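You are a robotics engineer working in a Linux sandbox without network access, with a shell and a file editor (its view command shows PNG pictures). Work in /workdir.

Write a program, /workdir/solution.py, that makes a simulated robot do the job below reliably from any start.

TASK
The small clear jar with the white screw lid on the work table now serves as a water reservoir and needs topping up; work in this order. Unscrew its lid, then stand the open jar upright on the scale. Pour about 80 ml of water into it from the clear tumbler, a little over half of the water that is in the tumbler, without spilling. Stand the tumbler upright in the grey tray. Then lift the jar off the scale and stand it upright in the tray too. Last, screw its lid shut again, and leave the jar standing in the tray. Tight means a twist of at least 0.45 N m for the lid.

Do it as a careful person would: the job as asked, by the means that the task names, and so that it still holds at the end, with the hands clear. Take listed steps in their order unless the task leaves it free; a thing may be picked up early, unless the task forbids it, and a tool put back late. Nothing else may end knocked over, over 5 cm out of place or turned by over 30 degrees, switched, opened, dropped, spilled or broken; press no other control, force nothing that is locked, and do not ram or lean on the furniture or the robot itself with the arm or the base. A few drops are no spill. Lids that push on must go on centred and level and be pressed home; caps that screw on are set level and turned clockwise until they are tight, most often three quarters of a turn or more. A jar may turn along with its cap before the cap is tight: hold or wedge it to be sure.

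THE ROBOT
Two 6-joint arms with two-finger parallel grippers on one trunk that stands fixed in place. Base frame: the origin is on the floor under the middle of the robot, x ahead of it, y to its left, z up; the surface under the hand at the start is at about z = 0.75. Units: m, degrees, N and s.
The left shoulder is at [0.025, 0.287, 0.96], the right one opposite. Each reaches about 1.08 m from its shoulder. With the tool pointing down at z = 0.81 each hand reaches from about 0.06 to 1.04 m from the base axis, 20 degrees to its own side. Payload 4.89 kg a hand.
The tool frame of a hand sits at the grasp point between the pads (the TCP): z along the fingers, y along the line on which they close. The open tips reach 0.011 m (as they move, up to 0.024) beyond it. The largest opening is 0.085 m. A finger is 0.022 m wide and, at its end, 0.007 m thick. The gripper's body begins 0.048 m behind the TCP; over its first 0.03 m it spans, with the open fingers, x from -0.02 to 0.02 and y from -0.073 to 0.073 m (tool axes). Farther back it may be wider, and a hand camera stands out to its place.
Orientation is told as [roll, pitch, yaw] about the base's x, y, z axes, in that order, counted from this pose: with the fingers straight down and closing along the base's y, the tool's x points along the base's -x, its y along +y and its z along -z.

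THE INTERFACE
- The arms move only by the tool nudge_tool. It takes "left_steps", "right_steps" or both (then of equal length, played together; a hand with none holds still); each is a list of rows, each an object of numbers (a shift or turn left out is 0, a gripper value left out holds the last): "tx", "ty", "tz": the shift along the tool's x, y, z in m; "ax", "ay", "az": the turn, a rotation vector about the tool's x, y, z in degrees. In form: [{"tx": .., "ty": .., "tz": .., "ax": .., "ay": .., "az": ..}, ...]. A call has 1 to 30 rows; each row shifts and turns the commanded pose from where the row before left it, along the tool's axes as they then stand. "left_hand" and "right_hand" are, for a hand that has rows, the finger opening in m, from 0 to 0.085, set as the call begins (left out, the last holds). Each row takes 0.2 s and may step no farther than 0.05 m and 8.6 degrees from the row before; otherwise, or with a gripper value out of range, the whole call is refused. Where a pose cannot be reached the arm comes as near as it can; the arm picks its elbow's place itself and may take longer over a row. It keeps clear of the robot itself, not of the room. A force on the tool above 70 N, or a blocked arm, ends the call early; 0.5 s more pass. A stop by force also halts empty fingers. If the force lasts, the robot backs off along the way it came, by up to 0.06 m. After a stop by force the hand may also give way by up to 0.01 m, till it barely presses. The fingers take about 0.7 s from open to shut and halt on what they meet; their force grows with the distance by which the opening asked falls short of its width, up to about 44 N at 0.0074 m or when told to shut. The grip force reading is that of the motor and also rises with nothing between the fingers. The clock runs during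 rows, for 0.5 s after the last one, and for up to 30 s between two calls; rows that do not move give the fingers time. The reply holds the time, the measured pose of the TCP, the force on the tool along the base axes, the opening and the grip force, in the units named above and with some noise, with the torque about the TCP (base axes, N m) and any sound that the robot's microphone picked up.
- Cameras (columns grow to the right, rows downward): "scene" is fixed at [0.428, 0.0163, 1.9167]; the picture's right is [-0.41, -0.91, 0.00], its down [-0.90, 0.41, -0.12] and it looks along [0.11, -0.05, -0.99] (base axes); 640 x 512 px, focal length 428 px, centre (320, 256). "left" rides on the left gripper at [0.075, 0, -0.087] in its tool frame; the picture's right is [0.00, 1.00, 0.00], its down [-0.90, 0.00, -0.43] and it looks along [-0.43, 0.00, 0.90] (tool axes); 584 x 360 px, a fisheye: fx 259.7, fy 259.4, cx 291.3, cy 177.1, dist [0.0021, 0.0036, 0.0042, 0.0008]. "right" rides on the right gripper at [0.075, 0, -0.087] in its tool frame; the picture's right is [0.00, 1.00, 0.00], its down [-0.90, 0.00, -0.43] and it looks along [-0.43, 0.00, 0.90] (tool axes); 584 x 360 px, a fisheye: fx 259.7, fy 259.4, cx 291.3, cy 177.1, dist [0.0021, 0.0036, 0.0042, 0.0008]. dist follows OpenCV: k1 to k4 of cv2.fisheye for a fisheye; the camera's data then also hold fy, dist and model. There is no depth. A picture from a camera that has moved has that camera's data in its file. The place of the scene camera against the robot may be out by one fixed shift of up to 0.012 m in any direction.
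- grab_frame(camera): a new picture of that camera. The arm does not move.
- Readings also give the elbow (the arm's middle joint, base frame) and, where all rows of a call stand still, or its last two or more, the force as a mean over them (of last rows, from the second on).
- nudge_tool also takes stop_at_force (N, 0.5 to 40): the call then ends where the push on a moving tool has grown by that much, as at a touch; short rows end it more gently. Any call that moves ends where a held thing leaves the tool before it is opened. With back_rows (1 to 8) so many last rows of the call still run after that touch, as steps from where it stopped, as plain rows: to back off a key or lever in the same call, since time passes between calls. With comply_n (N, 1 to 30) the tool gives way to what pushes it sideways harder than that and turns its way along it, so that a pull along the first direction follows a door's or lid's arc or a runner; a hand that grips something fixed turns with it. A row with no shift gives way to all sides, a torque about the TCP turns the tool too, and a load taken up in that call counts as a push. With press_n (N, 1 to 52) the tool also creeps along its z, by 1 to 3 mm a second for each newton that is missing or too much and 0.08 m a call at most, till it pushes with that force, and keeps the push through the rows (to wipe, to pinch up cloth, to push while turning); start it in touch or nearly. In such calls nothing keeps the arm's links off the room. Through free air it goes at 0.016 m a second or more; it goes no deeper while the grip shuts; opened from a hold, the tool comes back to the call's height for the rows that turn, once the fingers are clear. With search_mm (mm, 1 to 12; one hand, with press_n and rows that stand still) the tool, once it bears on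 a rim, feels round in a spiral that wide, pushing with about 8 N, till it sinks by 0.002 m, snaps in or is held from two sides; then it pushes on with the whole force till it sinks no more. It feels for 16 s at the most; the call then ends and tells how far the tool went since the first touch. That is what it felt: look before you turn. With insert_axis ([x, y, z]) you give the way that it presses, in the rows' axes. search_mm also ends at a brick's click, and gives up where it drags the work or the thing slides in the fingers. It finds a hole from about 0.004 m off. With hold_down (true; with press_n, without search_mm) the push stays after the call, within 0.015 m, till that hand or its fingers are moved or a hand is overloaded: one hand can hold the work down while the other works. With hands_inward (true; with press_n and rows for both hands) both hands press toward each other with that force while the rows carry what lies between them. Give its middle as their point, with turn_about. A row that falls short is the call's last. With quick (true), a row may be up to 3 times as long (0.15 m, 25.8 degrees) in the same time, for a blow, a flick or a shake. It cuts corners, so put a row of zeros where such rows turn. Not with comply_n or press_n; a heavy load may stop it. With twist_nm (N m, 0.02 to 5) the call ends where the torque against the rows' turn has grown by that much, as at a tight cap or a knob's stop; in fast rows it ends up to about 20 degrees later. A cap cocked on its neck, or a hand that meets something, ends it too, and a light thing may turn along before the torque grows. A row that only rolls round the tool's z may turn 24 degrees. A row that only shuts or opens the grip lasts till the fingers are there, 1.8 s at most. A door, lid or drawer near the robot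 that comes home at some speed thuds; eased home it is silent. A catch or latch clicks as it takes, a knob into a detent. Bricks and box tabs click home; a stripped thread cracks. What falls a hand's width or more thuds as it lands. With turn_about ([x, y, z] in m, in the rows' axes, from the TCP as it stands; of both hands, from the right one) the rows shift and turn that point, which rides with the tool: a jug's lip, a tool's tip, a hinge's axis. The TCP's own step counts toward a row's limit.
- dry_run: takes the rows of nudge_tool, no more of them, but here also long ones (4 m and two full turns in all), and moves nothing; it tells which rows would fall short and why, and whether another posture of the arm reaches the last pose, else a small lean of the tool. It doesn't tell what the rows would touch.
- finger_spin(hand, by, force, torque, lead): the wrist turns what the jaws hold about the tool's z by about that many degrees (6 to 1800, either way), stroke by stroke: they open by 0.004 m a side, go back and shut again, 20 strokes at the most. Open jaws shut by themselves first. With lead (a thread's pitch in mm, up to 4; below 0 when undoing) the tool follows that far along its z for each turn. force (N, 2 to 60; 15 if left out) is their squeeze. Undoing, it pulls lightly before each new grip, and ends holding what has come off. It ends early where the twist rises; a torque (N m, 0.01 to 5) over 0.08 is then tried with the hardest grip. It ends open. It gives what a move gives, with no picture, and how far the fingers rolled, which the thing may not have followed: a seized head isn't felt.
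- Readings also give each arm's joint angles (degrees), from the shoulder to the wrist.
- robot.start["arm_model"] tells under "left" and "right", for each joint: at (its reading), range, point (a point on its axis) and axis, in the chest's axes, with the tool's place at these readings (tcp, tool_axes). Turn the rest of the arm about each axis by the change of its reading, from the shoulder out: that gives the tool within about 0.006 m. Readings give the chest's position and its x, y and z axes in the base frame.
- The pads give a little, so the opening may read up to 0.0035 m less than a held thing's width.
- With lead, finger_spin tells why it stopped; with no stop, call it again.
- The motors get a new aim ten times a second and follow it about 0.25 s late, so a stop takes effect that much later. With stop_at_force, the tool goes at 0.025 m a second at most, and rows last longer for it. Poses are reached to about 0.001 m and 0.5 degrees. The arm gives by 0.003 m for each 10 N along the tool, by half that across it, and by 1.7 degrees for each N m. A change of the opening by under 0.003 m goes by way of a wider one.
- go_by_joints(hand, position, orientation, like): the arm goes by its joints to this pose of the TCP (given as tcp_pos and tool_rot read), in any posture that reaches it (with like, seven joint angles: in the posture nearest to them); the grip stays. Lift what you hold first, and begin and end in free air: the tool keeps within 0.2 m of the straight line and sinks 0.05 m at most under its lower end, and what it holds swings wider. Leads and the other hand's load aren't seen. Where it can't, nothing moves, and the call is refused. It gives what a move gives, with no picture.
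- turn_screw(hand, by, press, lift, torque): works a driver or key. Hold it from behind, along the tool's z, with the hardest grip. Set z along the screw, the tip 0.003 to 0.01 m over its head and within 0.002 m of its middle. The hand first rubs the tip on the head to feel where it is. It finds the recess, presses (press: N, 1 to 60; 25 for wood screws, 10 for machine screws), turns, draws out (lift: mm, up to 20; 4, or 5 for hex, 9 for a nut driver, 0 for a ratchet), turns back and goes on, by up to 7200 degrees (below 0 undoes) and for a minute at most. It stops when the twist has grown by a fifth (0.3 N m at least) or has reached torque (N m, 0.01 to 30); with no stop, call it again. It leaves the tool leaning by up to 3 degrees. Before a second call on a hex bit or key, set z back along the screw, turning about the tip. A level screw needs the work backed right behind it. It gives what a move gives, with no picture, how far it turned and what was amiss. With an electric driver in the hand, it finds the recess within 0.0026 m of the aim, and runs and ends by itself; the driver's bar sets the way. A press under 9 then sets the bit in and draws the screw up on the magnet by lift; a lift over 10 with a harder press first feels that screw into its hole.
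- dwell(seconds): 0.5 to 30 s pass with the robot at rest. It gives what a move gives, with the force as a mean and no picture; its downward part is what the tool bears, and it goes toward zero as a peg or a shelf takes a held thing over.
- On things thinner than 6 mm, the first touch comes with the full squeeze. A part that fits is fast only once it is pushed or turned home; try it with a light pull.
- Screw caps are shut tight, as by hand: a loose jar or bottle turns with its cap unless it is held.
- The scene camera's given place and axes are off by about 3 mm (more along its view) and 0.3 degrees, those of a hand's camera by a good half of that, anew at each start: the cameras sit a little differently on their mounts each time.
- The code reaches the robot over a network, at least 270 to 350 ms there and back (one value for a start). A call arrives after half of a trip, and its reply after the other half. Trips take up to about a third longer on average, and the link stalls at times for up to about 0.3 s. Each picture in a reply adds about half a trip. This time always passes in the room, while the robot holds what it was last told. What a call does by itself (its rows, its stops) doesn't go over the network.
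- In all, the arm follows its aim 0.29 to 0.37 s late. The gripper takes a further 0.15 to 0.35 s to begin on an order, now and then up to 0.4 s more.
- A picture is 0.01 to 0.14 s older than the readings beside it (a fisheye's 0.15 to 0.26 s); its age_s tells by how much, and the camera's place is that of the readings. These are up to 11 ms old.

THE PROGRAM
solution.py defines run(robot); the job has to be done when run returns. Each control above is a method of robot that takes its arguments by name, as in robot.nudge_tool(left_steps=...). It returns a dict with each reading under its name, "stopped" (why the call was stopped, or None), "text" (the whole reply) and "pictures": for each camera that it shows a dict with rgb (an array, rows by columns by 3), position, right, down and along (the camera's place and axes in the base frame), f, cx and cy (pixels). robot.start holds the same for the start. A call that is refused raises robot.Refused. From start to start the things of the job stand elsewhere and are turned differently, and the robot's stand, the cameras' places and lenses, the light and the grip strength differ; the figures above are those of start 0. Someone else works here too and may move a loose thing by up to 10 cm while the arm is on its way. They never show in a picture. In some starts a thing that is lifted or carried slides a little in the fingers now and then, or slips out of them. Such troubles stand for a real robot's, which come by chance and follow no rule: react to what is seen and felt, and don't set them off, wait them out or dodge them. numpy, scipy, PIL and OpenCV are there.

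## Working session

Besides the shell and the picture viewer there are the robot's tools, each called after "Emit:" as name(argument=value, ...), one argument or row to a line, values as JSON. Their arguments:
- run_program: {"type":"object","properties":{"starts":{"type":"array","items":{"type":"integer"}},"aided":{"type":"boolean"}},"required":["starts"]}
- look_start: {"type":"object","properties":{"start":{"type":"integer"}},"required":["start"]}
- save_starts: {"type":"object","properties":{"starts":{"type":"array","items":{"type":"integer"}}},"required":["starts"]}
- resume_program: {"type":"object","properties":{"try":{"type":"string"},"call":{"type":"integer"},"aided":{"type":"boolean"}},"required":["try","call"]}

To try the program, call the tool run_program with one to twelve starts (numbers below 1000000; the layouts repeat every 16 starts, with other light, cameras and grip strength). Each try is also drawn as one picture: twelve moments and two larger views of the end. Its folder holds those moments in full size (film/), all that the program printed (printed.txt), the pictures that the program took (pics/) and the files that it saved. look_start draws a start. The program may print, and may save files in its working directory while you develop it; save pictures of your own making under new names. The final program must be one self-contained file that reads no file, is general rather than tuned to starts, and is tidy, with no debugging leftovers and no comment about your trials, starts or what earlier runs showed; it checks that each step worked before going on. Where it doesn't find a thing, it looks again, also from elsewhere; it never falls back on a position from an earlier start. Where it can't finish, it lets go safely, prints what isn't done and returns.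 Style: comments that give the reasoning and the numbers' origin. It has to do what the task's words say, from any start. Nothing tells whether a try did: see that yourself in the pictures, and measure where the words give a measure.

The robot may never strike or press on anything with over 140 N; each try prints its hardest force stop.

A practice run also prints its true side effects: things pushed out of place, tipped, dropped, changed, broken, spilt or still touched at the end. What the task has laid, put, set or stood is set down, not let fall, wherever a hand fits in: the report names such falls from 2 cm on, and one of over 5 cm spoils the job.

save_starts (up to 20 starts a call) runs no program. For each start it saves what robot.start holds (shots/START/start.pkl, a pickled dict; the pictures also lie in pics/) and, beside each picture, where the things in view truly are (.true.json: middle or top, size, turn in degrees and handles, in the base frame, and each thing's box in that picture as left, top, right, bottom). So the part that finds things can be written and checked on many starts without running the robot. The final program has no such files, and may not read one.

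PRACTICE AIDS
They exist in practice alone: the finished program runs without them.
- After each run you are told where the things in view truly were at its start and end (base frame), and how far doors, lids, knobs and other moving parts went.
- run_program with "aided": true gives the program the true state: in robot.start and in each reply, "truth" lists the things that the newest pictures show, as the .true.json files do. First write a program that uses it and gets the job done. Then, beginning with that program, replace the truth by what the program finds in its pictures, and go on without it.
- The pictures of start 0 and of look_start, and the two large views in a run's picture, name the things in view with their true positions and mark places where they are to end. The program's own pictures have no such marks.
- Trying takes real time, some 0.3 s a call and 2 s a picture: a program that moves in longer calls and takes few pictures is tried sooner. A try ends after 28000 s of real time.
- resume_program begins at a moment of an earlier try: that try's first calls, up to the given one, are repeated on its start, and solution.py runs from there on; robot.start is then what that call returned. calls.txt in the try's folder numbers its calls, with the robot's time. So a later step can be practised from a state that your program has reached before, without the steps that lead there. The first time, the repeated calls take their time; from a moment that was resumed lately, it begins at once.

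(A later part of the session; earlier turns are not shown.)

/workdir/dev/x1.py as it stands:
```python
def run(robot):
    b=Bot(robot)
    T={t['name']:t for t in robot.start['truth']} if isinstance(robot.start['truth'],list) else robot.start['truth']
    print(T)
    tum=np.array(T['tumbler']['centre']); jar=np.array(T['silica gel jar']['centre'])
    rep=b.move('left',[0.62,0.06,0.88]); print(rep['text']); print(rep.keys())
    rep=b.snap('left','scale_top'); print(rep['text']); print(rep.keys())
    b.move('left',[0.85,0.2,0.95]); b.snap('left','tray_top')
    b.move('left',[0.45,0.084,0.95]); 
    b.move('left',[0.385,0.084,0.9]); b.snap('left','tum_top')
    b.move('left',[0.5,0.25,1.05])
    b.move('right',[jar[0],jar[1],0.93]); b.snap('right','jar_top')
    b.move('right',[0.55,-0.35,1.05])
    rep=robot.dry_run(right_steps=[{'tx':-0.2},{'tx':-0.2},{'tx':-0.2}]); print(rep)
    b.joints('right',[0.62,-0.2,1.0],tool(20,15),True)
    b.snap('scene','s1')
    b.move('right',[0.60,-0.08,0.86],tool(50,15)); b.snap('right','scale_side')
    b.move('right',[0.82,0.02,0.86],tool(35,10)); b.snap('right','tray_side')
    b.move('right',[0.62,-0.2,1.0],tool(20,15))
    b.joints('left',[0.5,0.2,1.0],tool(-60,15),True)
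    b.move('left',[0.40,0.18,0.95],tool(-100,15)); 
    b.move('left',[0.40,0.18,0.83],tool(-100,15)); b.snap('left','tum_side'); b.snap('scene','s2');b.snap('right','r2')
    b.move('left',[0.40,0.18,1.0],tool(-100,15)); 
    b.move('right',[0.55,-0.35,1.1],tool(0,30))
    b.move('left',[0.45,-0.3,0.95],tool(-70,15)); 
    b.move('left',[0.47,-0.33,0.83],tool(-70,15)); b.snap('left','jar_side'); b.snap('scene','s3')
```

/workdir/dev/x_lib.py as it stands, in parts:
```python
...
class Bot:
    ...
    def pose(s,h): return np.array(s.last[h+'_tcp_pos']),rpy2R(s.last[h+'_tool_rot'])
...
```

```bash
cd /workdir; grep -v "^left\|^chest" runs/004_start0/printed.txt | cut -c1-250 | head -30
```

```text
move left t 2.3 err [-0.0018  0.0002  0.0008] 0.22 q [-15.3 -10.1  98.   88.   89.8 -15.3] F [-1.1, 0.4, 0.4] T [0.02, -0.02, 0.01] w 0.0852 0.1 None []
want [  9.0736102    5.54535209 110.79062876  11.07184359 -79.4502615
  -2.86036675]
joints right 6.8 [ 0.6201 -0.1501  1.0501] [  9.1   5.5 110.8  11.  -79.4  -2.9] None
move right t 8.6 err [-0.0004 -0.0003  0.0017] 0.13 q [ 22.4  15.1 126.3  48.3 -92.5   0.2] F [0.5, -0.4, -0.1] T [0.03, 0.01, 0.0] w 0.0849 0.1 None []
move right t 10.5 err [-0.0009 -0.0004 -0.0012] 0.13 q [ 22.4  35.2 128.6  70.9 -92.5   0.2] F [-0.5, 0.3, -0.7] T [0.02, 0.04, 0.04] w 0.0849 0.0 None []
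move right t 15.8 err [0.0015 0.0002 0.0084] 0.22 q [ 22.4  38.6 127.8  73.3 -92.4   0.2] F [0.0, 0.3, -0.6] T [-0.01, 0.04, -0.03] w 0.0849 0.1 stopped in row 22 (right hand): the force on the tool changed by as much as was asked; the commanded pose
time: 15.8
right_tcp_pos: [0.5615, -0.0798, 0.7984]
right_tool_rot: [-1.1, 86.9, -161.2]
right_contact_force: [0.0, 0.3, -0.6]
right_ft_torque: [-0.01, 0.04, -0.03]
right_width: 0.0849
right_grip_force: 0.1
right_joint angles: [22.4, 38.6, 0.0, 127.8, 73.3, -92.4, 0.2]
right_elbow: [0.3032, -0.3149, 1.293]
right joints allow a turn about the tool's z of: [170.0, -170.0]
stopped in row 22 (right hand): the force on the tool changed by as much as was asked; the commanded pose now lies on the row's line, as far along as the tool got
move right t 17.2 err [-0.0012  0.0006 -0.0001] 0.08 q [ 22.5  28.  124.   47.  -92.5   0.6] F [-0.4, -0.3, -0.3] T [-0.04, -0.01, 0.0] w 0.0849 0.0 None []
move right t 18.4 err [-0.0004 -0.0006 -0.0006] 0.08 q [ 22.3  32.5 124.2  51.7 -92.3   0.5] F [-0.6, -0.3, -0.4] T [0.0, 0.0, 0.01] w 0.0849 0.0 None []
move right t 24.3 err [0.0018 0.     0.0093] 0.2 q [ 22.2  35.6 123.7  54.1 -92.2   0.5] F [0.8, 0.0, 1.5] T [-0.02, 0.08, 0.0] w 0.0849 0.0 stopped in row 25 (right hand): the force on the tool changed by as much as was asked; the commanded pose now
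move right t 26.1 err [-0.0002 -0.0006 -0.0009] 0.4 q [ 2.230e+01  2.260e+01  1.282e+02  5.820e+01 -9.230e+01  1.000e-01] F [0.3, -0.6, 1.0] T [0.02, 0.01, -0.01] w 0.0849 0.1 None []
['left_elbow: [-0.007, 0.3924, 1.3787]', 'right_tcp_pos: [0.5598, -0.0806, 0.8988]', 'right_tool_rot: [-1.0, 87.5, -161.0]', 'right_contact_force: [-0.8, 1.4, 0.2]']
['left_elbow: [-0.007, 0.3924, 1.3787]', 'right_tcp_pos: [0.5598, -0.0806, 0.8988]', 'right_tool_rot: [-1.0, 87.5, -161.0]', 'right_contact_force: [0.8, 0.5, -0.1]']
['left_elbow: [-0.007, 0.3924, 1.3787]', 'right_tcp_pos: [0.5598, -0.0806, 0.8988]', 'right_tool_rot: [-1.1, 87.5, -161.0]', 'right_contact_force: [0.2, 0.3, 0.7]']
move right t 32.8 err [-0.0001 -0.0006 -0.0003] 0.2 q [ 22.3  22.2 128.   57.  -92.3   0.2] F [-0.1, -0.5, -0.4] T [-0.02, 0.01, 0.0] w 0.0849 0.1 None []
move right t 34.2 err [-0.0006  0.0009 -0.0003] 0.3 q [ 22.5  22.3 127.9  56.9 -92.5   0.2] F [0.5, -0.7, 0.1] T [0.01, -0.02, 0.01] w 0.0849 0.1 None []
move right t 35.4 err [-0.0002 -0.0006  0.0006] 0.34 q [ 22.3  22.2 128.1  57.4 -92.3  -0.2] F [0.4, 0.4, -0.2] T [-0.01, -0.01, -0.02] w 0.0849 0.0 None []
move right t 36.6 err [0.0004 0.0003 0.0008] 0.5 q [ 22.4  22.5 128.1  58.  -92.4   0.2] F [-0.1, -0.4, -0.1] T [0.0, -0.01, 0.02] w 0.0849 0.0 None []
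[-0.3, -0.2, -0.2] [-0.02, 0.01, -0.01] [0.5603, -0.0797, 0.9008]
```

```bash
cd /workdir; mkdir -p src; cat > src/10_head.py <<'E'
"""Top up the jar: unscrew it, pour 80 ml into it on the scale, stand tumbler and jar in the tray, screw it shut.

The right hand holds the jar from the side and reads the scale; the left hand works the lid from above and
the tumbler from the side. Lengths are in m, angles in degrees, places in the base frame.
"""
import cv2
import numpy as np
from scipy import ndimage, optimize
from scipy.spatial.distance import cdist
from scipy.spatial.transform import Rotation

# Sizes of the things, as measured on them.
TABLE = 0.75
JAR_R, JAR_H, NECK_R = 0.036, 0.118, 0.027
LID_R, LID_H, SHUT_H = 0.0305, 0.015, 0.121       # SHUT_H: the jar with its lid on
TUMBLER_R, TUMBLER_H = 0.039, 0.092
SCALE_TOP = TABLE + 0.018
TRAY_FLOOR, TRAY_RIM = TABLE + 0.003, TABLE + 0.025
TRAY_INSIDE = np.array([0.122, 0.077])            # half length and half width of its floor

UP = np.array([0.0, 0.0, 1.0])
OPEN = 0.085


class Trouble(Exception):
    """A step did not work and cannot be put right."""


def at(xy, z):
    return np.array([xy[0], xy[1], z], float)


def heading(angle):
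    """The level unit vector at this bearing."""
    return np.array([np.cos(np.radians(angle)), np.sin(np.radians(angle)), 0.0])


def bearing(v):
    return np.degrees(np.arctan2(v[1], v[0]))


def turn(axis, angle):
    return Rotation.from_rotvec(np.asarray(axis, float) * np.radians(angle)).as_matrix()


def turn_between(Ra, Rb):
    """The rotation vector (degrees, base axes) that takes Ra to Rb."""
    return np.degrees(Rotation.from_matrix(Rb @ Ra.T).as_rotvec())


def norm(v):
    return float(np.linalg.norm(v))

E
cat > src/20_arm.py <<'E'

# ----------------------------------------------------------------------------------------------------------------
# The arms
# ----------------------------------------------------------------------------------------------------------------

# Link lengths, joint ranges and the right arm's base, from robot.start["arm_model"]; the left arm is its mirror.
UPPER, FORE, SIDE, WRIST, HAND = 0.425, 0.392, 0.134, 0.100, 0.242
SHOULDER = np.array([0.06, -0.42, 0.96])
RANGES = np.array([[-170, 170], [-95, 112], [2, 164], [-66, 273], [-170, 170], [-175, 175]], float)
POINTING_DOWN = np.diag([-1.0, 1.0, -1.0])


def from_side(azimuth, dip):
    """Tool axes with the fingers pointing at this bearing, dip below level, the camera on top."""
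    ahead, d = heading(azimuth), np.radians(dip)
    z = np.cos(d) * ahead - np.sin(d) * UP
    x = np.sin(d) * ahead + np.cos(d) * UP
    return np.stack([x, np.cross(z, x), z], 1)


def from_above(azimuth, lean=0.0):
    """Tool axes with the fingers pointing down, leaning toward this bearing, the camera behind them."""
    return from_side(azimuth, 90.0 - lean) * [-1, -1, 1]


def tip_reach(width):
    """How far the fingertips stand beyond the TCP: they swing forward from 0.011 to 0.024 as they close."""
    return float(np.interp(width, [0.0, 0.04, 0.061, 0.072, 0.085], [0.024, 0.0225, 0.019, 0.016, 0.011]))


def rod(a, b, radius, count):
    return np.c_[np.linspace(a, b, count), np.full(count, radius)]


def hand_balls(width):
    """The gripper as balls (x, y, z, radius) in the tool frame, measured from pictures of it."""
    half, tip = width / 2, tip_reach(width)
    balls = [[0.081, 0, -0.098, 0.020], [0.055, 0, -0.113, 0.011],       # the camera and its stalk
             [-0.039, 0, -0.098, 0.018], [-0.039, 0, -0.110, 0.018],     # the plug box opposite to it
             [0, 0, -0.115, 0.039], [0, 0, -0.150, 0.040]]
    for s in (1, -1):
        balls += [[0, s * half, tip - 0.010, 0.012], [0, s * half, tip - 0.028, 0.012], [0, s * 0.017, -0.072, 0.025]]
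        balls += list(rod([0, s * (half + 0.015), tip - 0.052], [0, s * 0.054, -0.082], 0.017, 4))
    return np.array(balls)


def gap(a, b):
    """The least distance between two sets of balls."""
    if not len(a) or not len(b):
        return np.inf
    return float((cdist(a[:, :3], b[:, :3]) - a[:, 3:] - b[:, 3]).min())


def upright_balls(foot, radius, height):
    """A standing vessel as rings of small balls, which follow its wall and flat top closely."""
    ring = np.array([heading(a) for a in range(0, 360, 30)] + [np.zeros(3)]) * (radius - 0.009)
    return np.vstack([np.c_[foot + ring + z * UP, np.full(len(ring), 0.011)]
                      for z in np.linspace(0.009, height - 0.009, 1 + int(height / 0.018))])


class Arm:
    """One arm: its readings, its kinematics and its moves."""

    def __init__(self, robot, readings, side):
        self.robot, self.readings, self.side = robot, readings, side
        self.mirror = np.array([1.0, 1.0 if side == "right" else -1.0, 1.0])
        self.base = SHOULDER * self.mirror
        self.load = np.zeros((0, 4))              # what it holds, as balls in the tool frame

    def read(self, name):
        return self.readings[f"{self.side}_{name}"]

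    @property
    def p(self):
        return np.array(self.read("tcp_pos"))

    @property
    def R(self):
        return Rotation.from_euler("xyz", self.read("tool_rot"), degrees=True).as_matrix() @ POINTING_DOWN

    @property
    def width(self):
        return self.read("width")

    @property
    def force(self):
        return np.array(self.read("contact_force"))

    @property
    def flipped(self):
        """With the wrist flipped the forearm lies above a level hand, as a grip from the side needs; not flipped,
        a hand that points down reaches 0.2 m farther."""
        return self.read("joint angles")[5] < 0

    def solve(self, p, R, flipped):
        """Joint angles and the links as balls for a pose of the tool, elbow up; None if it is out of reach."""
        x, z = R[:, 0] * self.mirror, R[:, 2] * self.mirror
        w3 = p * self.mirror - HAND * z
        w = w3 - SHOULDER
        if np.hypot(w[0], w[1]) < SIDE + 0.01:
            return None
        q1 = bearing(w) - np.degrees(np.arcsin(SIDE / np.hypot(w[0], w[1])))
        out, across = heading(q1), heading(q1 + 90)
        sign = -1 if flipped else 1
        pitch = np.arctan2(-sign * (z @ out), -sign * z[2])
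        link = np.cos(pitch) * out - np.sin(pitch) * UP
        a, b = (w - WRIST * link) @ out, (w - WRIST * link)[2]
        cos_elbow = (a * a + b * b - UPPER ** 2 - FORE ** 2) / (2 * UPPER * FORE)
        if abs(cos_elbow) > 1:
            return None
        q3 = np.arccos(cos_elbow)
        q2 = np.arctan2(a, b) - np.arctan2(FORE * np.sin(q3), UPPER + FORE * cos_elbow)
        q4 = (np.degrees(q2 + q3 - pitch) + 76.5) % 360 - 76.5      # wrapped midway between the joint's two ends
        q5 = sign * np.arccos(np.clip(z @ across, -1, 1))
        q6 = np.arctan2(x @ np.cross(link, z), -x @ link)
        joints = np.array([q1, np.degrees(q2), np.degrees(q3), q4, np.degrees(q5), np.degrees(q6)])
        elbow = SHOULDER + UPPER * (np.sin(q2) * out + np.cos(q2) * UP)
        w2 = w3 - WRIST * link
        w1 = w2 - SIDE * across
        links = np.vstack([rod(SHOULDER - 0.15 * UP, SHOULDER, 0.07, 3),
                           rod(SHOULDER + SIDE * across, elbow + SIDE * across, 0.06, 6),
                           rod(elbow, w1, 0.048, 8), rod(w1 - 0.02 * across, w2, 0.043, 4),
                           rod(w2 - 0.02 * link, w3, 0.043, 3), rod(w3 - 0.02 * z, w3 + 0.06 * z, 0.043, 3)])
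        links[:, :3] *= self.mirror
        return joints, links

    def shape(self, p, R, flipped, width=OPEN, bend=10.0):
        """The whole arm as balls, or None if the pose is not comfortably in reach: the elbow bent by at least
        bend, no joint near its end, the wrist well off its singular line, the hand clear of its own arm."""
        solved = self.solve(p, R, flipped)
        if solved is None:
            return None
        q, links = solved
        if (q < RANGES[:, 0] + 5).any() or (q > RANGES[:, 1] - 5).any() or q[2] < bend or not 22 < abs(q[4]) < 158:
            return None
        hand = np.vstack([hand_balls(width), self.load])
        hand[:, :3] = p + hand[:, :3] @ R.T
        # The first 9 balls are the base and the upper arm, the next 8 the forearm, the last 6 the outer wrist.
        if gap(links[:9], links[-6:]) < 0.015 or gap(links[:17], hand) < 0.015:
            return None
        return np.vstack([links, hand])

    def present_shape(self):
        hand = np.vstack([hand_balls(self.width), self.load])
        hand[:, :3] = self.p + hand[:, :3] @ self.R.T
        solved = self.solve(self.p, self.R, self.flipped)
        return hand if solved is None else np.vstack([solved[1], hand])

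    def straight(self, pa, Ra, pb, Rb):
        """A path is a function from 0..1 to a pose. This one takes the TCP along a straight line."""
        spin = turn_between(Ra, Rb)
        return lambda s: (pa + s * (pb - pa), turn(spin, s) @ Ra)

    def swing(self, pa, Ra, pb, Rb):
        """This one takes the wrist round the arm's base, so that it never cuts through the part out of reach."""
        spin = turn_between(Ra, Rb)
        wa, wb = pa - HAND * Ra[:, 2] - self.base, pb - HAND * Rb[:, 2] - self.base
        start, end = (np.array([norm(w[:2]), bearing(w), w[2]]) for w in (wa, wb))

        def path(s):
            r, angle, z = start + s * (end - start)
            R = turn(spin, s) @ Ra
            return self.base + r * heading(angle) + z * UP + HAND * R[:, 2], R
        return path

    def about(self, point, axis, angle, shift=np.zeros(3)):
        """This one turns the tool about a line, and shifts it meanwhile."""
        p, R = self.p, self.R
        return lambda s: (point + turn(axis, s * angle) @ (p - point) + s * shift, turn(axis, s * angle) @ R)

    def call(self, control, **arguments):
        reply = getattr(self.robot, control)(**arguments)
        self.readings.update(reply)
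        return reply

    def follow(self, path, step=0.04, spin=7.0, **options):
        """Play a path in rows of at most step and spin, eased in and out. Returns why it stopped, or None."""
        samples = [path(s) for s in np.linspace(0, 1, 21)]
        busiest = max(max(norm(b[0] - a[0]) / step, norm(turn_between(a[1], b[1])) / spin)
                      for a, b in zip(samples, samples[1:]))
        full_rows = max(1, int(np.ceil(20 * busiest)))
        calls = int(np.ceil(full_rows / 26))
        count = int(np.ceil(full_rows / calls)) + 2
        ease = np.minimum(3, np.minimum(np.arange(1, count + 1), np.arange(count, 0, -1)))
        for k in range(calls):
            poses = [path((k + s) / calls) for s in np.r_[0, np.cumsum(ease)] / ease.sum()]
            rows = [dict(zip(("tx", "ty", "tz", "ax", "ay", "az"),
                             map(float, np.r_[Ra.T @ (pb - pa), Ra.T @ turn_between(Ra, Rb)])))
                    for (pa, Ra), (pb, Rb) in zip(poses, poses[1:])]
            stopped = self.call("nudge_tool", **{f"{self.side}_steps": rows}, **options)["stopped"]
            if stopped:
                return stopped
        return None

    def move(self, p, R=None, **options):
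        return self.follow(self.straight(self.p, self.R, p, self.R if R is None else R), **options)

    def settle(self, p, R):
        """Correct the small miss that is left after a move. The joints have some play, so a full correction
        would overshoot."""
        for _ in range(4):
            if norm(p - self.p) < 0.0008 and norm(turn_between(self.R, R)) < 0.5:
                return
            self.move(*self.straight(self.p, self.R, p, R)(0.7))

    def touch(self, shift, force=3.0, step=0.0012):
        """Creep along shift till the push grows by force. The stop comes 0.3 s late, which at this pace is
        under 2 mm or about 10 N."""
        return self.move(self.p + shift, step=step, stop_at_force=force) is not None

    def grip(self, width):
        self.call("nudge_tool", **{f"{self.side}_steps": [{}], f"{self.side}_hand": float(width)})
        return self.width

    def wait(self, seconds):
        self.call("dwell", seconds=seconds)

    def change_posture(self, p, R, flipped):
        joints = self.solve(p, R, flipped)[0]
        angles = Rotation.from_matrix(R @ POINTING_DOWN).as_euler("xyz", degrees=True)
        self.call("go_by_joints", hand=self.side, position=p.tolist(), orientation=angles.tolist(),
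                  like=np.insert(joints, 2, 0.0).tolist())
        if self.flipped != flipped or norm(self.p - p) > 0.02:
            raise Trouble(f"the {self.side} arm did not get into its posture")

E
cat > dev/study3.py <<'E'
exec(open('src/10_head.py').read()+open('src/20_arm.py').read())
L=Arm(None,{},'left');Rr=Arm(None,{},'right')
for j in ([0.97,0.014],[0.972,0.04],[0.954,0.10],[0.904,0.12]):
  for e,azr,back in ((3,30,0.005),(3,40,0.005),(0,40,0.007)):
    p=at(j,0.829)-back*heading(azr)
    Br=Rr.shape(p,from_side(azr,e),True,0.072); print(j,e,azr,None if Br is None else Rr.solve(p,from_side(azr,e),True)[0].round())
    if Br is None: continue
    for tau in (0,15,25,35):
        s=''
        for az in range(-90,61,10):
            a=(at(j,0.880),from_above(az,tau),False)
            B=L.shape(*a,0.072)
            s+='   --   ' if B is None else '%3d/%3d '%(L.solve(*a)[0][2],1000*gap(B,Br))
        if s.strip(' -'): print('  %2d'%tau,s)
print('     '+''.join('%6d  '%a for a in range(-90,61,10)))
E
python3 dev/study3.py
```

```text
[0.97, 0.014] 3 30 [ 14.  70.  44.  21. -74.  -1.]
  25    --      --      --      --    16/  9  21/  6  23/  7  23/ 11  21/ 17  16/ 20    --      --      --      --      --      --   
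  35    --      --    19/ 22  29/ 15  35/  9  38/  4  40/  2  39/  2  38/  6  34/ 13  28/  5  18/ -9    --      --      --      --   
[0.97, 0.014] 3 40 [ 11.  72.  41.  19. -61.  -2.]
  25    --      --      --      --    16/ 13  21/  9  23/  6  23/  7  21/ 11  16/ 17    --      --      --      --      --      --   
  35    --      --    19/ 23  29/ 22  35/ 15  38/  9  40/  4  39/  2  38/  2  34/  6  28/ 13  18/  5    --      --      --      --   
[0.97, 0.014] 0 40 [ 11.  71.  44.  25. -61.   0.]
  25    --      --      --      --    16/ 19  21/ 15  23/ 14  23/ 15  21/ 19  16/ 22    --      --      --      --      --      --   
  35    --      --    19/ 27  29/ 27  35/ 20  38/ 15  40/ 11  39/  9  38/ 10  34/ 13  28/ 20  18/  3    --      --      --      --   
[0.972, 0.04] 3 30 [ 16.  73.  39.  19. -76.  -1.]
  25    --      --      --    14/ 13  22/  9  26/  6  28/  7  29/ 11  27/ 17  24/ 20  17/  4    --      --      --      --      --   
  35    --      --    23/ 22  32/ 15  38/  9  41/  4  43/  2  43/  2  41/  6  38/ 13  33/  5  26/ -9  11/-16    --      --      --   
[0.972, 0.04] 3 40 [ 13.  74.  36.  17. -63.  -2.]
  25    --      --      --    14/ 19  22/ 13  26/  9  28/  6  29/  7  27/ 11  24/ 17  17/ 20    --      --      --      --      --   
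  35    --      --    23/ 23  32/ 22  38/ 15  41/  9  43/  4  43/  2  41/  2  38/  6  33/ 13  26/  5  11/ -9    --      --      --   
[0.972, 0.04] 0 40 [ 13.  74.  39.  23. -63.   0.]
  25    --      --      --    14/ 25  22/ 19  26/ 15  28/ 14  29/ 15  27/ 19  24/ 22  17/ 21    --      --      --      --      --   
  35    --      --    23/ 27  32/ 27  38/ 20  41/ 15  43/ 11  43/  9  41/ 10  38/ 13  33/ 20  26/  3  11/-13    --      --      --   
[0.954, 0.1] 3 30 [ 20.  75.  34.  16. -80.  -1.]
  15    --      --      --    18/ 11  23/  9  27/ 10  28/ 14  29/ 20  28/ 21  27/ 20  24/ 12  19/  2  10/ -1    --      --      --   
  25    --    20/ 22  30/ 19  36/ 13  41/  9  43/  6  45/  7  46/ 11  45/ 17  43/ 20  40/  4  36/ -8  30/-14  20/ -8    --      --   
  35  14/ 24  31/ 23  40/ 22  47/ 15  51/  9  54/  4  56/  2  56/  2  55/  6  53/ 13  50/  5  45/ -9  39/-16  30/ -9  15/  5    --   
[0.954, 0.1] 3 40 [ 17.  76.  31.  14. -67.  -1.]
  15    --      --      --    18/ 16  23/ 11  27/  9  28/ 10  29/ 14  28/ 20  27/ 21  24/ 20  19/ 12  10/  2    --      --      --   
  25    --    20/ 24  30/ 22  36/ 19  41/ 13  43/  9  45/  6  46/  7  45/ 11  43/ 17  40/ 20  36/  4  30/ -8  20/-14    --      --   
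  35  14/ 25  31/ 24  40/ 23  47/ 22  51/ 15  54/  9  56/  4  56/  2  55/  2  53/  6  50/ 13  45/  5  39/ -9  30/-16  15/ -9    --   
[0.954, 0.1] 0 40 [ 17.  75.  35.  21. -67.   0.]
  15    --      --      --    18/ 22  23/ 18  27/ 16  28/ 17  29/ 21  28/ 23  27/ 21  24/ 21  19/ 16  10/  7    --      --      --   
  25    --    20/ 27  30/ 26  36/ 25  41/ 19  43/ 15  45/ 14  46/ 15  45/ 19  43/ 22  40/ 21  36/  6  30/ -7  20/-13    --      --   
  35  14/ 25  31/ 28  40/ 27  47/ 27  51/ 20  54/ 15  56/ 11  56/  9  55/ 10  53/ 13  50/ 20  45/  3  39/-13  30/-22  15/-13    --   
[0.904, 0.12] 3 30 [ 23.  69.  47.  23. -83.  -0.]
   0  21/ 23  21/ 16  21/ 12  21/ 10  21/ 12  21/ 16  21/ 23  21/ 23  21/ 21  21/ 20  21/ 20  21/ 21  21/ 21  21/ 21  21/ 20  21/ 20 
  15  34/ 24  38/ 22  42/ 16  45/ 11  48/  9  49/ 10  50/ 14  51/ 20  50/ 21  49/ 20  48/ 12  46/  2  43/ -1  39/  2  34/ 12  29/ 20 
  25  39/ 24  46/ 22  51/ 19  55/ 13  58/  9  61/  6  62/  7  62/ 11  62/ 17  60/ 20  58/  4  55/ -8  51/-14  46/ -8  40/  4  32/ 20 
  35  43/ 24  52/ 23  58/ 22  63/ 15  66/  9  69/  4  70/  2  70/  2  70/  6  68/ 13  66/  5  62/ -9  57/-16  52/ -9  44/  5  35/ 13 
[0.904, 0.12] 3 40 [ 20.  69.  46.  22. -70.  -1.]
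   0  21/ 23  21/ 23  21/ 16  21/ 12  21/ 10  21/ 12  21/ 16  21/ 23  21/ 23  21/ 21  21/ 20  21/ 20  21/ 21  21/ 21  21/ 21  21/ 20 
  15  34/ 24  38/ 24  42/ 22  45/ 16  48/ 11  49/  9  50/ 10  51/ 14  50/ 20  49/ 21  48/ 20  46/ 12  43/  2  39/ -1  34/  2  29/ 12 
  25  39/ 24  46/ 24  51/ 22  55/ 19  58/ 13  61/  9  62/  6  62/  7  62/ 11  60/ 17  58/ 20  55/  4  51/ -8  46/-14  40/ -8  32/  4 
  35  43/ 25  52/ 24  58/ 23  63/ 22  66/ 15  69/  9  70/  4  70/  2  70/  2  68/  6  66/ 13  62/  5  57/ -9  52/-16  44/ -9  35/  5 
[0.904, 0.12] 0 40 [ 20.  69.  49.  28. -70.   0.]
   0  21/ 23  21/ 25  21/ 22  21/ 18  21/ 17  21/ 18  21/ 22  21/ 25  21/ 23  21/ 21  21/ 21  21/ 21  21/ 21  21/ 21  21/ 21  21/ 21 
  15  34/ 24  38/ 26  42/ 26  45/ 22  48/ 18  49/ 16  50/ 17  51/ 21  50/ 23  49/ 21  48/ 21  46/ 16  43/  7  39/  3  34/  7  29/ 16 
  25  39/ 24  46/ 27  51/ 26  55/ 25  58/ 19  61/ 15  62/ 14  62/ 15  62/ 19  60/ 22  58/ 21  55/  6  51/ -7  46/-13  40/ -7  32/  6 
  35  43/ 25  52/ 28  58/ 27  63/ 27  66/ 20  69/ 15  70/ 11  70/  9  70/ 10  68/ 13  66/ 20  62/  3  57/-13  52/-22  44/-13  35/  3 
        -90     -80     -70     -60     -50     -40     -30     -20     -10       0      10      20      30      40      50      60  
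```

```bash
cd /workdir; cat > dev/aided1.py <<'E'

import pickle
JAR_GRIP, TUMBLER_GRIP = 0.078, 0.052
TUMBLER_DIP = 16.0

def runs_of(values, step):
    return np.split(np.array(values), np.where(np.diff(values) > step)[0] + 1) if len(values) else []

class Job:
    def __init__(self, robot):
        self.robot = robot
        self.readings = dict(robot.start)
        self.left, self.right = (Arm(robot, self.readings, s) for s in ("left", "right"))
        self.standing = {}
        self.T = {}
        self.n = 0

    def log(self, arm, what):
        print("%6.1f %-14s %s p %s w %.4f g %.0f F %s T %s" % (self.readings["time"], what, arm.side[0], arm.p, arm.width, arm.read("grip_force"), arm.read("contact_force"), arm.read("ft_torque")),
              [l for l in self.readings["text"].split("\n") if not l.startswith(("left", "right", "chest", "time"))])

    def snap(self, camera, name):
        rep = self.robot.grab_frame(camera=camera)
        for t in rep["truth"]:
            self.T[t["name"]] = t
        self.n += 1
        pickle.dump(dict(pic=rep["pictures"][camera], truth=rep["truth"], readings={k: v for k, v in self.readings.items() if k not in ("pictures", "truth")}), open("%02d_%s_%s.pkl" % (self.n, camera, name), "wb"))

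    def show(self, *names):
        print("       ", [(n, self.T[n]["centre"], self.T[n]["yaw"], self.T[n]["tilt"], {k: v for k, v in self.T[n].items() if k not in ("name", "centre", "yaw", "tilt", "size", "box")}) for n in names])

    def xy(self, n):
        return np.array(self.T[n]["centre"][:2])

    def obstacles(self, arm, without=()):
        other = self.left if arm is self.right else self.right
        return np.vstack([other.present_shape()] + [b for n, b in self.standing.items() if n not in without])

    def clear(self, arm, path, obstacles, margin):
        for s in np.linspace(0, 1, 16):
            shape = arm.shape(*path(s), arm.flipped, arm.width, bend=5)
            if shape is None or gap(shape, obstacles) < margin:
                return False
        return True

    def travel(self, arm, p, R, lowest):
        obstacles = self.obstacles(arm)
        for z in np.arange(lowest, 1.2, 0.04):
            a, b = at(arm.p, max(z, arm.p[2])), at(p, max(z, p[2]))
            legs = [arm.straight(arm.p, arm.R, a, arm.R), arm.swing(a, arm.R, b, R), arm.straight(b, R, p, R)]
            if self.clear(arm, legs[1], obstacles, 0.012):
                if a[2] - arm.p[2] > 0.002:
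                    arm.move(a)
                arm.follow(arm.swing(arm.p, arm.R, b, R))
                if b[2] - p[2] > 0.002:
                    arm.move(p, R)
                return
        raise Trouble("no way for %s to %s" % (arm.side, p))

    def side_azimuth(self, arm, xy, z, dip, name):
        obstacles = self.obstacles(arm, [name])
        best = None
        for az in range(-150, 150, 5):
            R = from_side(az, dip)
            poses = [at(xy, z + up) - back * heading(az) for back, up in ((0, 0), (0.07, 0), (0.07, 0.12), (0, 0.06))]
            shapes = [arm.shape(p, R, True) for p in poses]
            if any(s is None for s in shapes):
                continue
            room = min(gap(s, obstacles) for s in shapes)
            qs = np.array([arm.solve(p, R, True)[0] for p in poses])
            score = min(room, 0.04) * 1000 + min(160 - qs[:, 2].max(), qs[:, 2].min(), 30) - abs(abs(qs[0, 4]) - 90) * 0.15
            if room > 0.008 and (best is None or score > best[0]):
                best = score, az
        if best is None:
            raise Trouble("no side grasp of " + name)
        return best[1]

    def strokes(self, xy, z, obstacles):
        best = None
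        for lean in (0, 15, 25, 35):
            good = []
            for az in range(-120, 65, 5):
                s = self.left.shape(at(xy, z), from_above(az, lean), False, 0.074, bend=16)
                if s is not None and gap(s, obstacles) > 0.009:
                    good.append(az)
            for r in runs_of(good, 5):
                span = min(r[-1] - r[0], 120)
                if best is None or span - lean * 0.7 > best[0]:
                    mid = (r[0] + r[-1]) / 2
                    best = span - lean * 0.7, lean, mid - span / 2, mid + span / 2
        return best

    def run(self):
        L, R = self.left, self.right
        L.move(np.array([0.5, 0.52, 1.12]), from_above(0))
        R.move(np.array([0.55, -0.5, 1.12]), from_above(0))
        R.change_posture(np.array([0.62, -0.55, 1.08]), from_side(-15, 15), True)
        self.snap("scene", "survey")
        J, U = "silica gel jar", "tumbler"
        jar, tum = self.xy(J), self.xy(U)
        self.standing = {"jar": upright_balls(at(jar, TABLE), JAR_R, SHUT_H), "tumbler": upright_balls(at(tum, TABLE), TUMBLER_R, TUMBLER_H)}
        z = TABLE + JAR_GRIP
        for k in range(3):
            az = self.side_azimuth(R, jar, z, 1, "jar"); print("jar az", az)
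            Rg = from_side(az, 1)
            self.travel(R, at(jar, z + 0.12) - 0.07 * heading(az), Rg, 0.95)
            self.snap("right", "jar_hover")
            if norm(self.xy(J) - jar) < 0.005:
                R.move(at(jar, z) - 0.07 * heading(az), Rg)
                self.snap("right", "jar_pre")
                if norm(self.xy(J) - jar) < 0.005: break
                R.move(R.p + 0.12 * UP)
            jar = self.xy(J); print("JAR MOVED", jar); self.standing["jar"] = upright_balls(at(jar, TABLE), JAR_R, SHUT_H)
        g = at(jar, z) - 0.006 * heading(az)
        R.move(g, Rg, step=0.015); R.settle(g, Rg)
        self.snap("right", "jar_open")
        R.grip(0.0); self.log(R, "jar gripped")
        self.snap("right", "jar_held"); self.show(J)
        del self.standing["jar"]
        R.load = upright_balls(np.zeros(3), JAR_R, SHUT_H); R.load[:, :3] = (R.load[:, :3] + at(jar, TABLE) - R.p) @ R.R
        spot = max((np.array([x, y]) for x in (0.46, 0.5, 0.54) for y in (-0.08, -0.14, -0.2, -0.26)), key=lambda s: min(norm(s - tum), 0.22) - 0.1 * norm(s - [0.5, -0.14]))
        az = self.side_azimuth(R, spot, z, 1, "jar"); print("spot", spot, az)
        Rg = from_side(az, 1)
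        self.travel(R, at(spot, z + 0.012) - 0.006 * heading(az), Rg, z + 0.035); self.log(R, "over spot")
        self.snap("right", "jar_carried"); self.show(J)
        print(R.touch(-0.02 * UP)); self.log(R, "jar down")
        R.load = np.zeros((0, 4))
        self.snap("right", "jar_down"); self.show(J, "lid")
        jar = self.xy(J)
        def lid_z(bottom, lean): return bottom + 0.002 + 0.019 * np.cos(np.radians(lean)) + 0.011 * np.sin(np.radians(lean))
        _, lean, lo, hi = self.strokes(jar, lid_z(0.856, 0), self.obstacles(L)); print("strokes", lean, lo, hi)
        zl = lid_z(0.856, lean)
        self.travel(L, at(jar, zl + 0.06), from_above(lo, lean), 0.95)
        self.snap("left", "lid_hover")
        L.grip(0.074)
        L.move(at(jar, zl), from_above(lo, lean), step=0.015); L.settle(at(jar, zl), from_above(lo, lean)); self.log(L, "at lid")
        self.snap("left", "lid_open"); self.snap("right", "lid_open")
        for k in range(8):
            L.grip(0.0); self.log(L, "lid gripped")
            for part in (0.08, 0.12, 0.8):
                st = L.follow(L.about(at(jar, 0), UP, (hi - lo) * part), spin=5); self.log(L, "turned")
            self.log(R, "")
            self.snap("right", "stroke"); self.show(J, "lid")
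            z0 = L.p[2]
            held = L.touch(0.006 * UP, force=6); self.log(L, "pulled")
            if not held:
                break
            L.move(at(L.p, z0))
            L.grip(0.074)
            self.snap("right", "stroke_open"); self.show(J, "lid")
            zl = lid_z(self.T["lid"]["centre"][2] - 0.0075, lean)
            L.follow(L.about(at(jar, 0), UP, lo - hi)); L.settle(at(jar, zl), from_above(lo, lean))
        L.move(L.p + 0.02 * UP, step=0.005); self.log(L, "lid off")
        self.snap("right", "lid_off"); self.snap("left", "lid_off"); self.show(J, "lid")
        L.move(L.p + 0.06 * UP)
        self.snap("right", "jar_open_top"); self.snap("left", "jar_open_top")
        self.travel(L, np.array([0.42, 0.22, 0.98]), from_above(-20, lean), 0.96)
        pan = np.array(self.T["kitchen scale pan"]["top"][:2])
        zs = SCALE_TOP + JAR_GRIP
        az = self.side_azimuth(R, pan, zs, 1, "jar"); Rg = from_side(az, 1); print("scale az", az)
        R.load = upright_balls(np.zeros(3), JAR_R, JAR_H); R.load[:, :3] = (R.load[:, :3] + at(jar, TABLE) - R.p) @ R.R
        self.travel(R, at(pan, zs + 0.012) - 0.006 * heading(az), Rg, zs + 0.018)
        self.snap("right", "over_scale"); self.show(J)
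        print(R.touch(-0.02 * UP)); self.log(R, "on scale")
        R.grip(OPEN); R.load = np.zeros((0, 4))
        self.snap("right", "released"); self.show(J)
        R.move(R.p - 0.07 * heading(az), step=0.015)
        self.snap("right", "backed"); self.show(J)
        jar = self.xy(J); self.standing["jar"] = upright_balls(at(jar, SCALE_TOP), JAR_R, JAR_H)
        self.travel(R, np.array([0.62, -0.5, 1.0]), from_side(-10, 15), 0.9)
        # lid down
        self.travel(L, at(spot, lid_z(TABLE, lean) + 0.012), from_above(-50, lean), 0.85)
        self.snap("left", "lid_carried"); self.show("lid")
        print(L.touch(-0.02 * UP)); self.log(L, "lid down")
        L.grip(0.08); L.move(L.p + 0.07 * UP)
        self.snap("left", "lid_lying"); self.show("lid")
        self.travel(L, np.array([0.55, 0.42, 1.1]), from_above(0), 1.0); L.grip(OPEN)
        L.change_posture(np.array([0.65, 0.42, 1.08]), from_side(0, TUMBLER_DIP), True)
        self.snap("scene", "survey2")
        tum = self.xy(U); z = TABLE + TUMBLER_GRIP
        for k in range(3):
            self.standing["tumbler"] = upright_balls(at(tum, TABLE), TUMBLER_R, TUMBLER_H)
            az = self.side_azimuth(L, tum, z, TUMBLER_DIP, "tumbler"); print("tumbler az", az)
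            Rg = from_side(az, TUMBLER_DIP)
            self.travel(L, at(tum, z + 0.12) - 0.07 * heading(az), Rg, 0.95)
            self.snap("left", "tum_hover")
            if norm(self.xy(U) - tum) < 0.005:
                L.move(at(tum, z) - 0.07 * heading(az), Rg); L.settle(at(tum, z) - 0.07 * heading(az), Rg)
                self.snap("left", "tum_pre")
                if norm(self.xy(U) - tum) < 0.005: break
                L.move(L.p + 0.12 * UP)
            tum = self.xy(U); print("TUMBLER MOVED", tum)
        g = at(tum, z) - 0.003 * heading(az)
        print(L.move(g, Rg, step=0.005, stop_at_force=5)); self.log(L, "at tumbler")
        self.snap("left", "tum_open"); self.show(U)
        L.grip(0.0); self.log(L, "tumbler gripped")
        self.snap("left", "tum_held"); self.show(U)
        tum = self.xy(U)
        del self.standing["tumbler"]
        L.load = upright_balls(np.zeros(3), TUMBLER_R, TUMBLER_H); L.load[:, :3] = (L.load[:, :3] + at(tum, TABLE) - L.p) @ L.R
        rim_in_tool = (at(tum, TABLE + TUMBLER_H) - L.p) @ L.R
        az = -25.0; Rg = from_side(az, TUMBLER_DIP); toward = heading(az - 90)
        mouth = at(jar, SCALE_TOP + JAR_H)
        lip_in_tool = rim_in_tool + (toward * TUMBLER_R) @ Rg
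        def pour_pose(tilt):
            Rp = turn(heading(az), tilt) @ Rg
            lip = mouth - toward * np.interp(tilt, [0, 40, 48], [0.055, 0.02, 0.009]) + UP * np.interp(tilt, [0, 48, 66], [0.03, 0.024, 0.016])
            return lip - Rp @ lip_in_tool, Rp
        self.travel(L, *pour_pose(0), z + 0.035); self.log(L, "beside jar")
        self.snap("left", "beside"); self.show(U)
        disp = pan + [-0.104, 0.0]
        self.travel(R, at(disp, 0.815) - 0.04 * heading(50), from_side(50, 20), 0.85)
        self.snap("right", "display")
        print("gap", gap(L.shape(*pour_pose(65), True, 0.076), R.present_shape()), [round(gap(L.shape(*pour_pose(t), True, 0.076), self.standing["jar"]), 4) for t in (0, 20, 40, 48, 56, 66)])
        L.follow(lambda s: pour_pose(40 * s), step=0.01, spin=4); L.settle(*pour_pose(40))
        self.snap("left", "tilt40"); self.snap("right", "tilt40"); self.show(U)
        t = 40
        for t2 in range(42, 67, 2):
            L.move(*pour_pose(t2), step=0.01, spin=1); t = t2
            self.snap("right", "tilt%d" % t); L.wait(1.0); self.snap("right", "tilt%db" % t); self.log(L, "tilt %d" % t); self.show(U, J)
            if t in (56, 64): self.snap("left", "tilt%d" % t)
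        L.follow(lambda s: pour_pose(t * (1 - s)), step=0.01, spin=4)
        self.snap("right", "poured"); self.show(U, J)
        self.travel(R, np.array([0.55, -0.25, 0.95]), from_side(15, 15), 0.9)
        tray = self.T["print tray"]; c = np.array(tray["top"][:2]); long = heading(tray["yaw"] % 180)[:2]; far = np.array([long[1], -long[0]])
        ts = c + 0.072 * long - 0.02 * far; z = TRAY_FLOOR + TUMBLER_GRIP
        az = self.side_azimuth(L, ts, z, TUMBLER_DIP, "tumbler"); print("tray az", az)
        self.travel(L, at(ts, z + 0.035) - 0.003 * heading(az), from_side(az, TUMBLER_DIP), z + 0.035)
        self.snap("left", "over_tray"); self.show(U)
        L.move(L.p - 0.025 * UP, step=0.01)
        print(L.touch(-0.02 * UP)); self.log(L, "tumbler down")
        L.grip(OPEN); L.load = np.zeros((0, 4))
        L.move(L.p - 0.06 * heading(az) + 0.012 * UP, step=0.008)
        self.snap("left", "tum_in_tray"); self.show(U)
        self.standing["tumbler"] = upright_balls(at(self.xy(U), TRAY_FLOOR), TUMBLER_R, TUMBLER_H)
        self.travel(L, np.array([0.65, 0.42, 1.08]), from_side(0, TUMBLER_DIP), 0.95)
        L.change_posture(np.array([0.5, 0.5, 1.12]), from_above(0), False)
        self.snap("scene", "survey3")
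        az = self.side_azimuth(R, jar, zs, 1, "jar"); Rg = from_side(az, 1)
        self.travel(R, at(jar, zs) - 0.07 * heading(az), Rg, 0.9)
        self.snap("right", "jar2_pre")
        g = at(self.xy(J), zs) - 0.006 * heading(az)
        R.move(g, Rg, step=0.015); R.settle(g, Rg); R.grip(0.0); self.log(R, "jar gripped")
        del self.standing["jar"]
        R.load = upright_balls(np.zeros(3), JAR_R, JAR_H); R.load[:, :3] = (R.load[:, :3] + at(jar, SCALE_TOP) - R.p) @ R.R
        best = None; z = TRAY_FLOOR + JAR_GRIP
        for along in (-0.035, -0.055, -0.075):
            js = c + along * long - 0.031 * far
            for az in (30, 35, 40, 45):
                s = R.shape(at(js, z) - 0.006 * heading(az), from_side(az, 1), True, bend=14)
                if s is None or gap(s, self.standing["tumbler"]) < 0.01: continue
                st = self.strokes(js, 0.88, np.vstack([s[:-len(R.load)], self.standing["tumbler"]]))
                if st and (best is None or st[0] > best[0][0]): best = st, js, az
        (_, lean, lo, hi), js, az = best; print("tray plan", best)
        Rg = from_side(az, 1)
        self.travel(R, at(js, z + 0.035) - 0.006 * heading(az), Rg, z + 0.035)
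        self.snap("right", "jar_over_tray"); self.show(J)
        R.move(R.p - 0.025 * UP, step=0.01)
        print(R.touch(-0.02 * UP)); self.log(R, "jar in tray")
        R.grip(OPEN); R.load = np.zeros((0, 4)); self.snap("right", "jar_in_tray"); self.show(J)
        lid = self.xy("lid"); Rl = from_above(-45, lean); zl = lid_z(TABLE, lean)
        self.travel(L, at(lid, zl + 0.08), Rl, 0.95)
        self.snap("left", "lid2_hover"); lid = self.xy("lid")
        L.move(at(lid, zl), Rl, step=0.015); L.settle(at(lid, zl), Rl); L.grip(0.0); self.log(L, "lid gripped")
        self.snap("left", "lid2_held"); self.show("lid")
        lid_in_tool = (at(self.xy("lid"), TABLE) - L.p) @ L.R
        R.grip(0.0); self.snap("right", "jar_hold"); self.show(J); jar = self.xy(J)
        Rl = from_above(hi, lean); p = at(jar, TRAY_FLOOR + JAR_H + 0.006) - Rl @ lid_in_tool
        self.travel(L, p + 0.03 * UP, Rl, 0.93)
        self.snap("left", "lid_over30"); self.snap("right", "lid_over30")
        L.move(p, Rl, step=0.01); L.settle(p, Rl)
        self.snap("left", "lid_over"); self.snap("right", "lid_over"); self.show(J, "lid")
        print(L.touch(-0.022 * UP, force=4)); self.log(L, "lid set")
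        self.snap("right", "lid_set"); self.show(J, "lid")
        for k in range(10):
            st = L.follow(L.about(at(jar, 0), UP, lo - hi, -0.003 * (hi - lo) / 360 * UP), spin=3, twist_nm=0.5); self.log(L, "screwed"); self.log(R, "")
            self.snap("right", "screw"); self.show(J, "lid")
            if st:
                for _ in range(2):
                    L.follow(L.about(at(jar, 0), UP, -2), spin=1); self.log(L, "more"); self.snap("right", "screw"); self.show(J, "lid")
                break
            L.grip(0.074)
            self.snap("right", "screw_open"); self.show(J, "lid")
            zl = lid_z(self.T["lid"]["centre"][2] - 0.0075, lean)
            L.follow(L.about(at(jar, 0), UP, hi - lo)); L.settle(at(jar, zl), from_above(hi, lean)); L.grip(0.0); self.log(L, "regripped")
        L.grip(0.076); L.move(L.p + 0.07 * UP)
        R.grip(OPEN); R.move(R.p - 0.08 * heading(az) + 0.01 * UP, step=0.015)
        self.snap("right", "end"); self.show(J, "lid", U)

def run(robot):
    Job(robot).run()
E
cat src/10_head.py src/20_arm.py dev/aided1.py > solution.py
```

```text
(no output)
```

Emit:
run_program(
  starts=[0],
  aided=true,
)

```text
start 0: the program crashed; ended at 182 s after 88 calls; force stops 0; side effects: none; picture: runs/005_start0/film.png
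truly, at the start (base frame, m): silica gel jar middle [0.506, -0.427, 0.809], turned 172.0 degrees; kitchen scale pan top [0.728, 0.06, 0.768], turned -90.0 degrees; tumbler middle [0.385, 0.084, 0.796], turned 74.0 degrees; print tray top [0.937, 0.137, 0.753], turned -86.0 degrees; lid middle [0.506, -0.427, 0.864], turned 172.0 degrees; kitchen scale tare button middle [0.624, 0.005, 0.769], slid to -0.0 (shut 0.0, open 0.002); kitchen scale middle [0.71, 0.06, 0.759], turned -90.0 degrees; hex key middle [0.7, 0.26, 0.752], turned -10.0 degrees; pliers middle [0.688, -0.407, 0.758], turned -20.0 degrees; sanding block middle [0.66, -0.52, 0.765], turned 5.0 degrees; printed gear middle [0.64, -0.182, 0.759], turned -56.0 degrees
truly, at the end (base frame, m): silica gel jar middle [0.728, 0.06, 0.827], turned -123.0 degrees; kitchen scale pan top [0.728, 0.06, 0.768], turned -90.0 degrees; tumbler middle [0.385, 0.084, 0.796], turned 74.0 degrees; print tray top [0.937, 0.137, 0.753], turned -86.0 degrees; sanding block middle [0.66, -0.52, 0.765], turned 5.0 degrees; pliers middle [0.688, -0.407, 0.758], turned -20.0 degrees; marker pen middle [0.645, -0.66, 0.759], turned -78.0 degrees; sponge middle [0.835, -0.535, 0.766]; scrap cup middle [0.79, -0.67, 0.783], turned -90.0 degrees; support scrap middle [0.782, -0.684, 0.76], turned -50.0 degrees; support scrap middle [0.807, -0.67, 0.76], turned -10.0 degrees; hex key middle [0.7, 0.26, 0.752], turned -10.0 degrees; rubber stamp middle [0.65, -0.8, 0.789], turned -90.0 degrees; printed gear middle [0.64, -0.182, 0.759], turned -56.0 degrees; printed gear middle [0.688, -0.175, 0.759], turned -73.0 degrees; printed gear middle [0.66, -0.13, 0.759], turned -90.0 degrees
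truly, parts that move: kitchen scale tare button slides from 0 (shut) to 2 (open) mm: -0 at the start, -0 to -0 on the way, -0 at the end
, -0.04, -0.04] []
 118.2 turned         l p [ 0.5001 -0.1395  0.8828] w 0.0606 g 43 F [0.5, 0.1, 0.0] T [-0.02, 0.03, -0.03] []
 118.2                r p [ 0.4937 -0.1393  0.8297] w 0.0716 g 43 F [-0.6, -1.0, -1.9] T [0.02, 0.03, 0.03] []
        [('silica gel jar', [0.5, -0.14, 0.811], -153.0, 0, {'foot_top_z': [0.752, 0.87]}), ('lid', [0.5, -0.14, 0.869], -153.0, 0, {'foot_top_z': [0.861, 0.876]})]
 121.3 pulled         l p [ 0.5002 -0.1394  0.8885] w 0.0606 g 43 F [-0.1, 0.3, -0.5] T [-0.01, 0.02, 0.0] []
 123.8 lid off        l p [ 0.5005 -0.1395  0.9077] w 0.0606 g 43 F [0.3, -0.1, -0.9] T [-0.02, 0.02, 0.0] []
        [('silica gel jar', [0.5, -0.14, 0.811], -153.0, 0, {'foot_top_z': [0.752, 0.87]}), ('lid', [0.5, -0.14, 0.894], -153.0, 0, {'foot_top_z': [0.886, 0.901]})]
scale az 25
        [('silica gel jar', [0.728, 0.061, 0.839], -123.0, 0, {'foot_top_z': [0.78, 0.898]})]
True
 142.3 on scale       r p [0.7221 0.0576 0.8461] w 0.0716 g 43 F [0.9, 0.4, 1.1] T [0.09, -0.03, 0.01] ["stopped in row 15 (right hand): the force on the tool changed by as much as was asked; the commanded pose now lies on the row's line, as far along as the tool got"]
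        [('silica gel jar', [0.728, 0.06, 0.827], -123.0, 0, {'foot_top_z': [0.768, 0.886]})]
        [('silica gel jar', [0.728, 0.06, 0.827], -123.0, 0, {'foot_top_z': [0.768, 0.886]})]
        [('lid', [0.5, -0.14, 0.776], 130.0, 0, {'foot_top_z': [0.769, 0.784]})]
True
 163.7 lid down       l p [ 0.5004 -0.1393  0.769 ] w 0.0606 g 41 F [-0.2, -0.4, 1.1] T [0.05, -0.01, -0.02] ["stopped in row 15 (left hand): the force on the tool changed by as much as was asked; the commanded pose now lies on the row's line, as far along as the tool got"]
        [('lid', [0.5, -0.139, 0.757], 130.0, 0, {'foot_top_z': [0.75, 0.765]})]
tumbler az -150
Traceback (most recent call last):
  File "solution.py", line 569, in run
    Job(robot).run()
    ~~~~~~~~~~~~~~^^
  File "solution.py", line 463, in run
    self.travel(L, at(tum, z + 0.12) - 0.07 * heading(az), Rg, 0.95)
    ~~~~~~~~~~~^^^^^^^^^^^^^^^^^^^^^^^^^^^^^^^^^^^^^^^^^^^^^^^^^^^^^
  File "solution.py", line 336, in travel
    raise Trouble("no way for %s to %s" % (arm.side, p))
<run_path>.Trouble: no way for left to [0.44562178 0.119      0.922     ]
```

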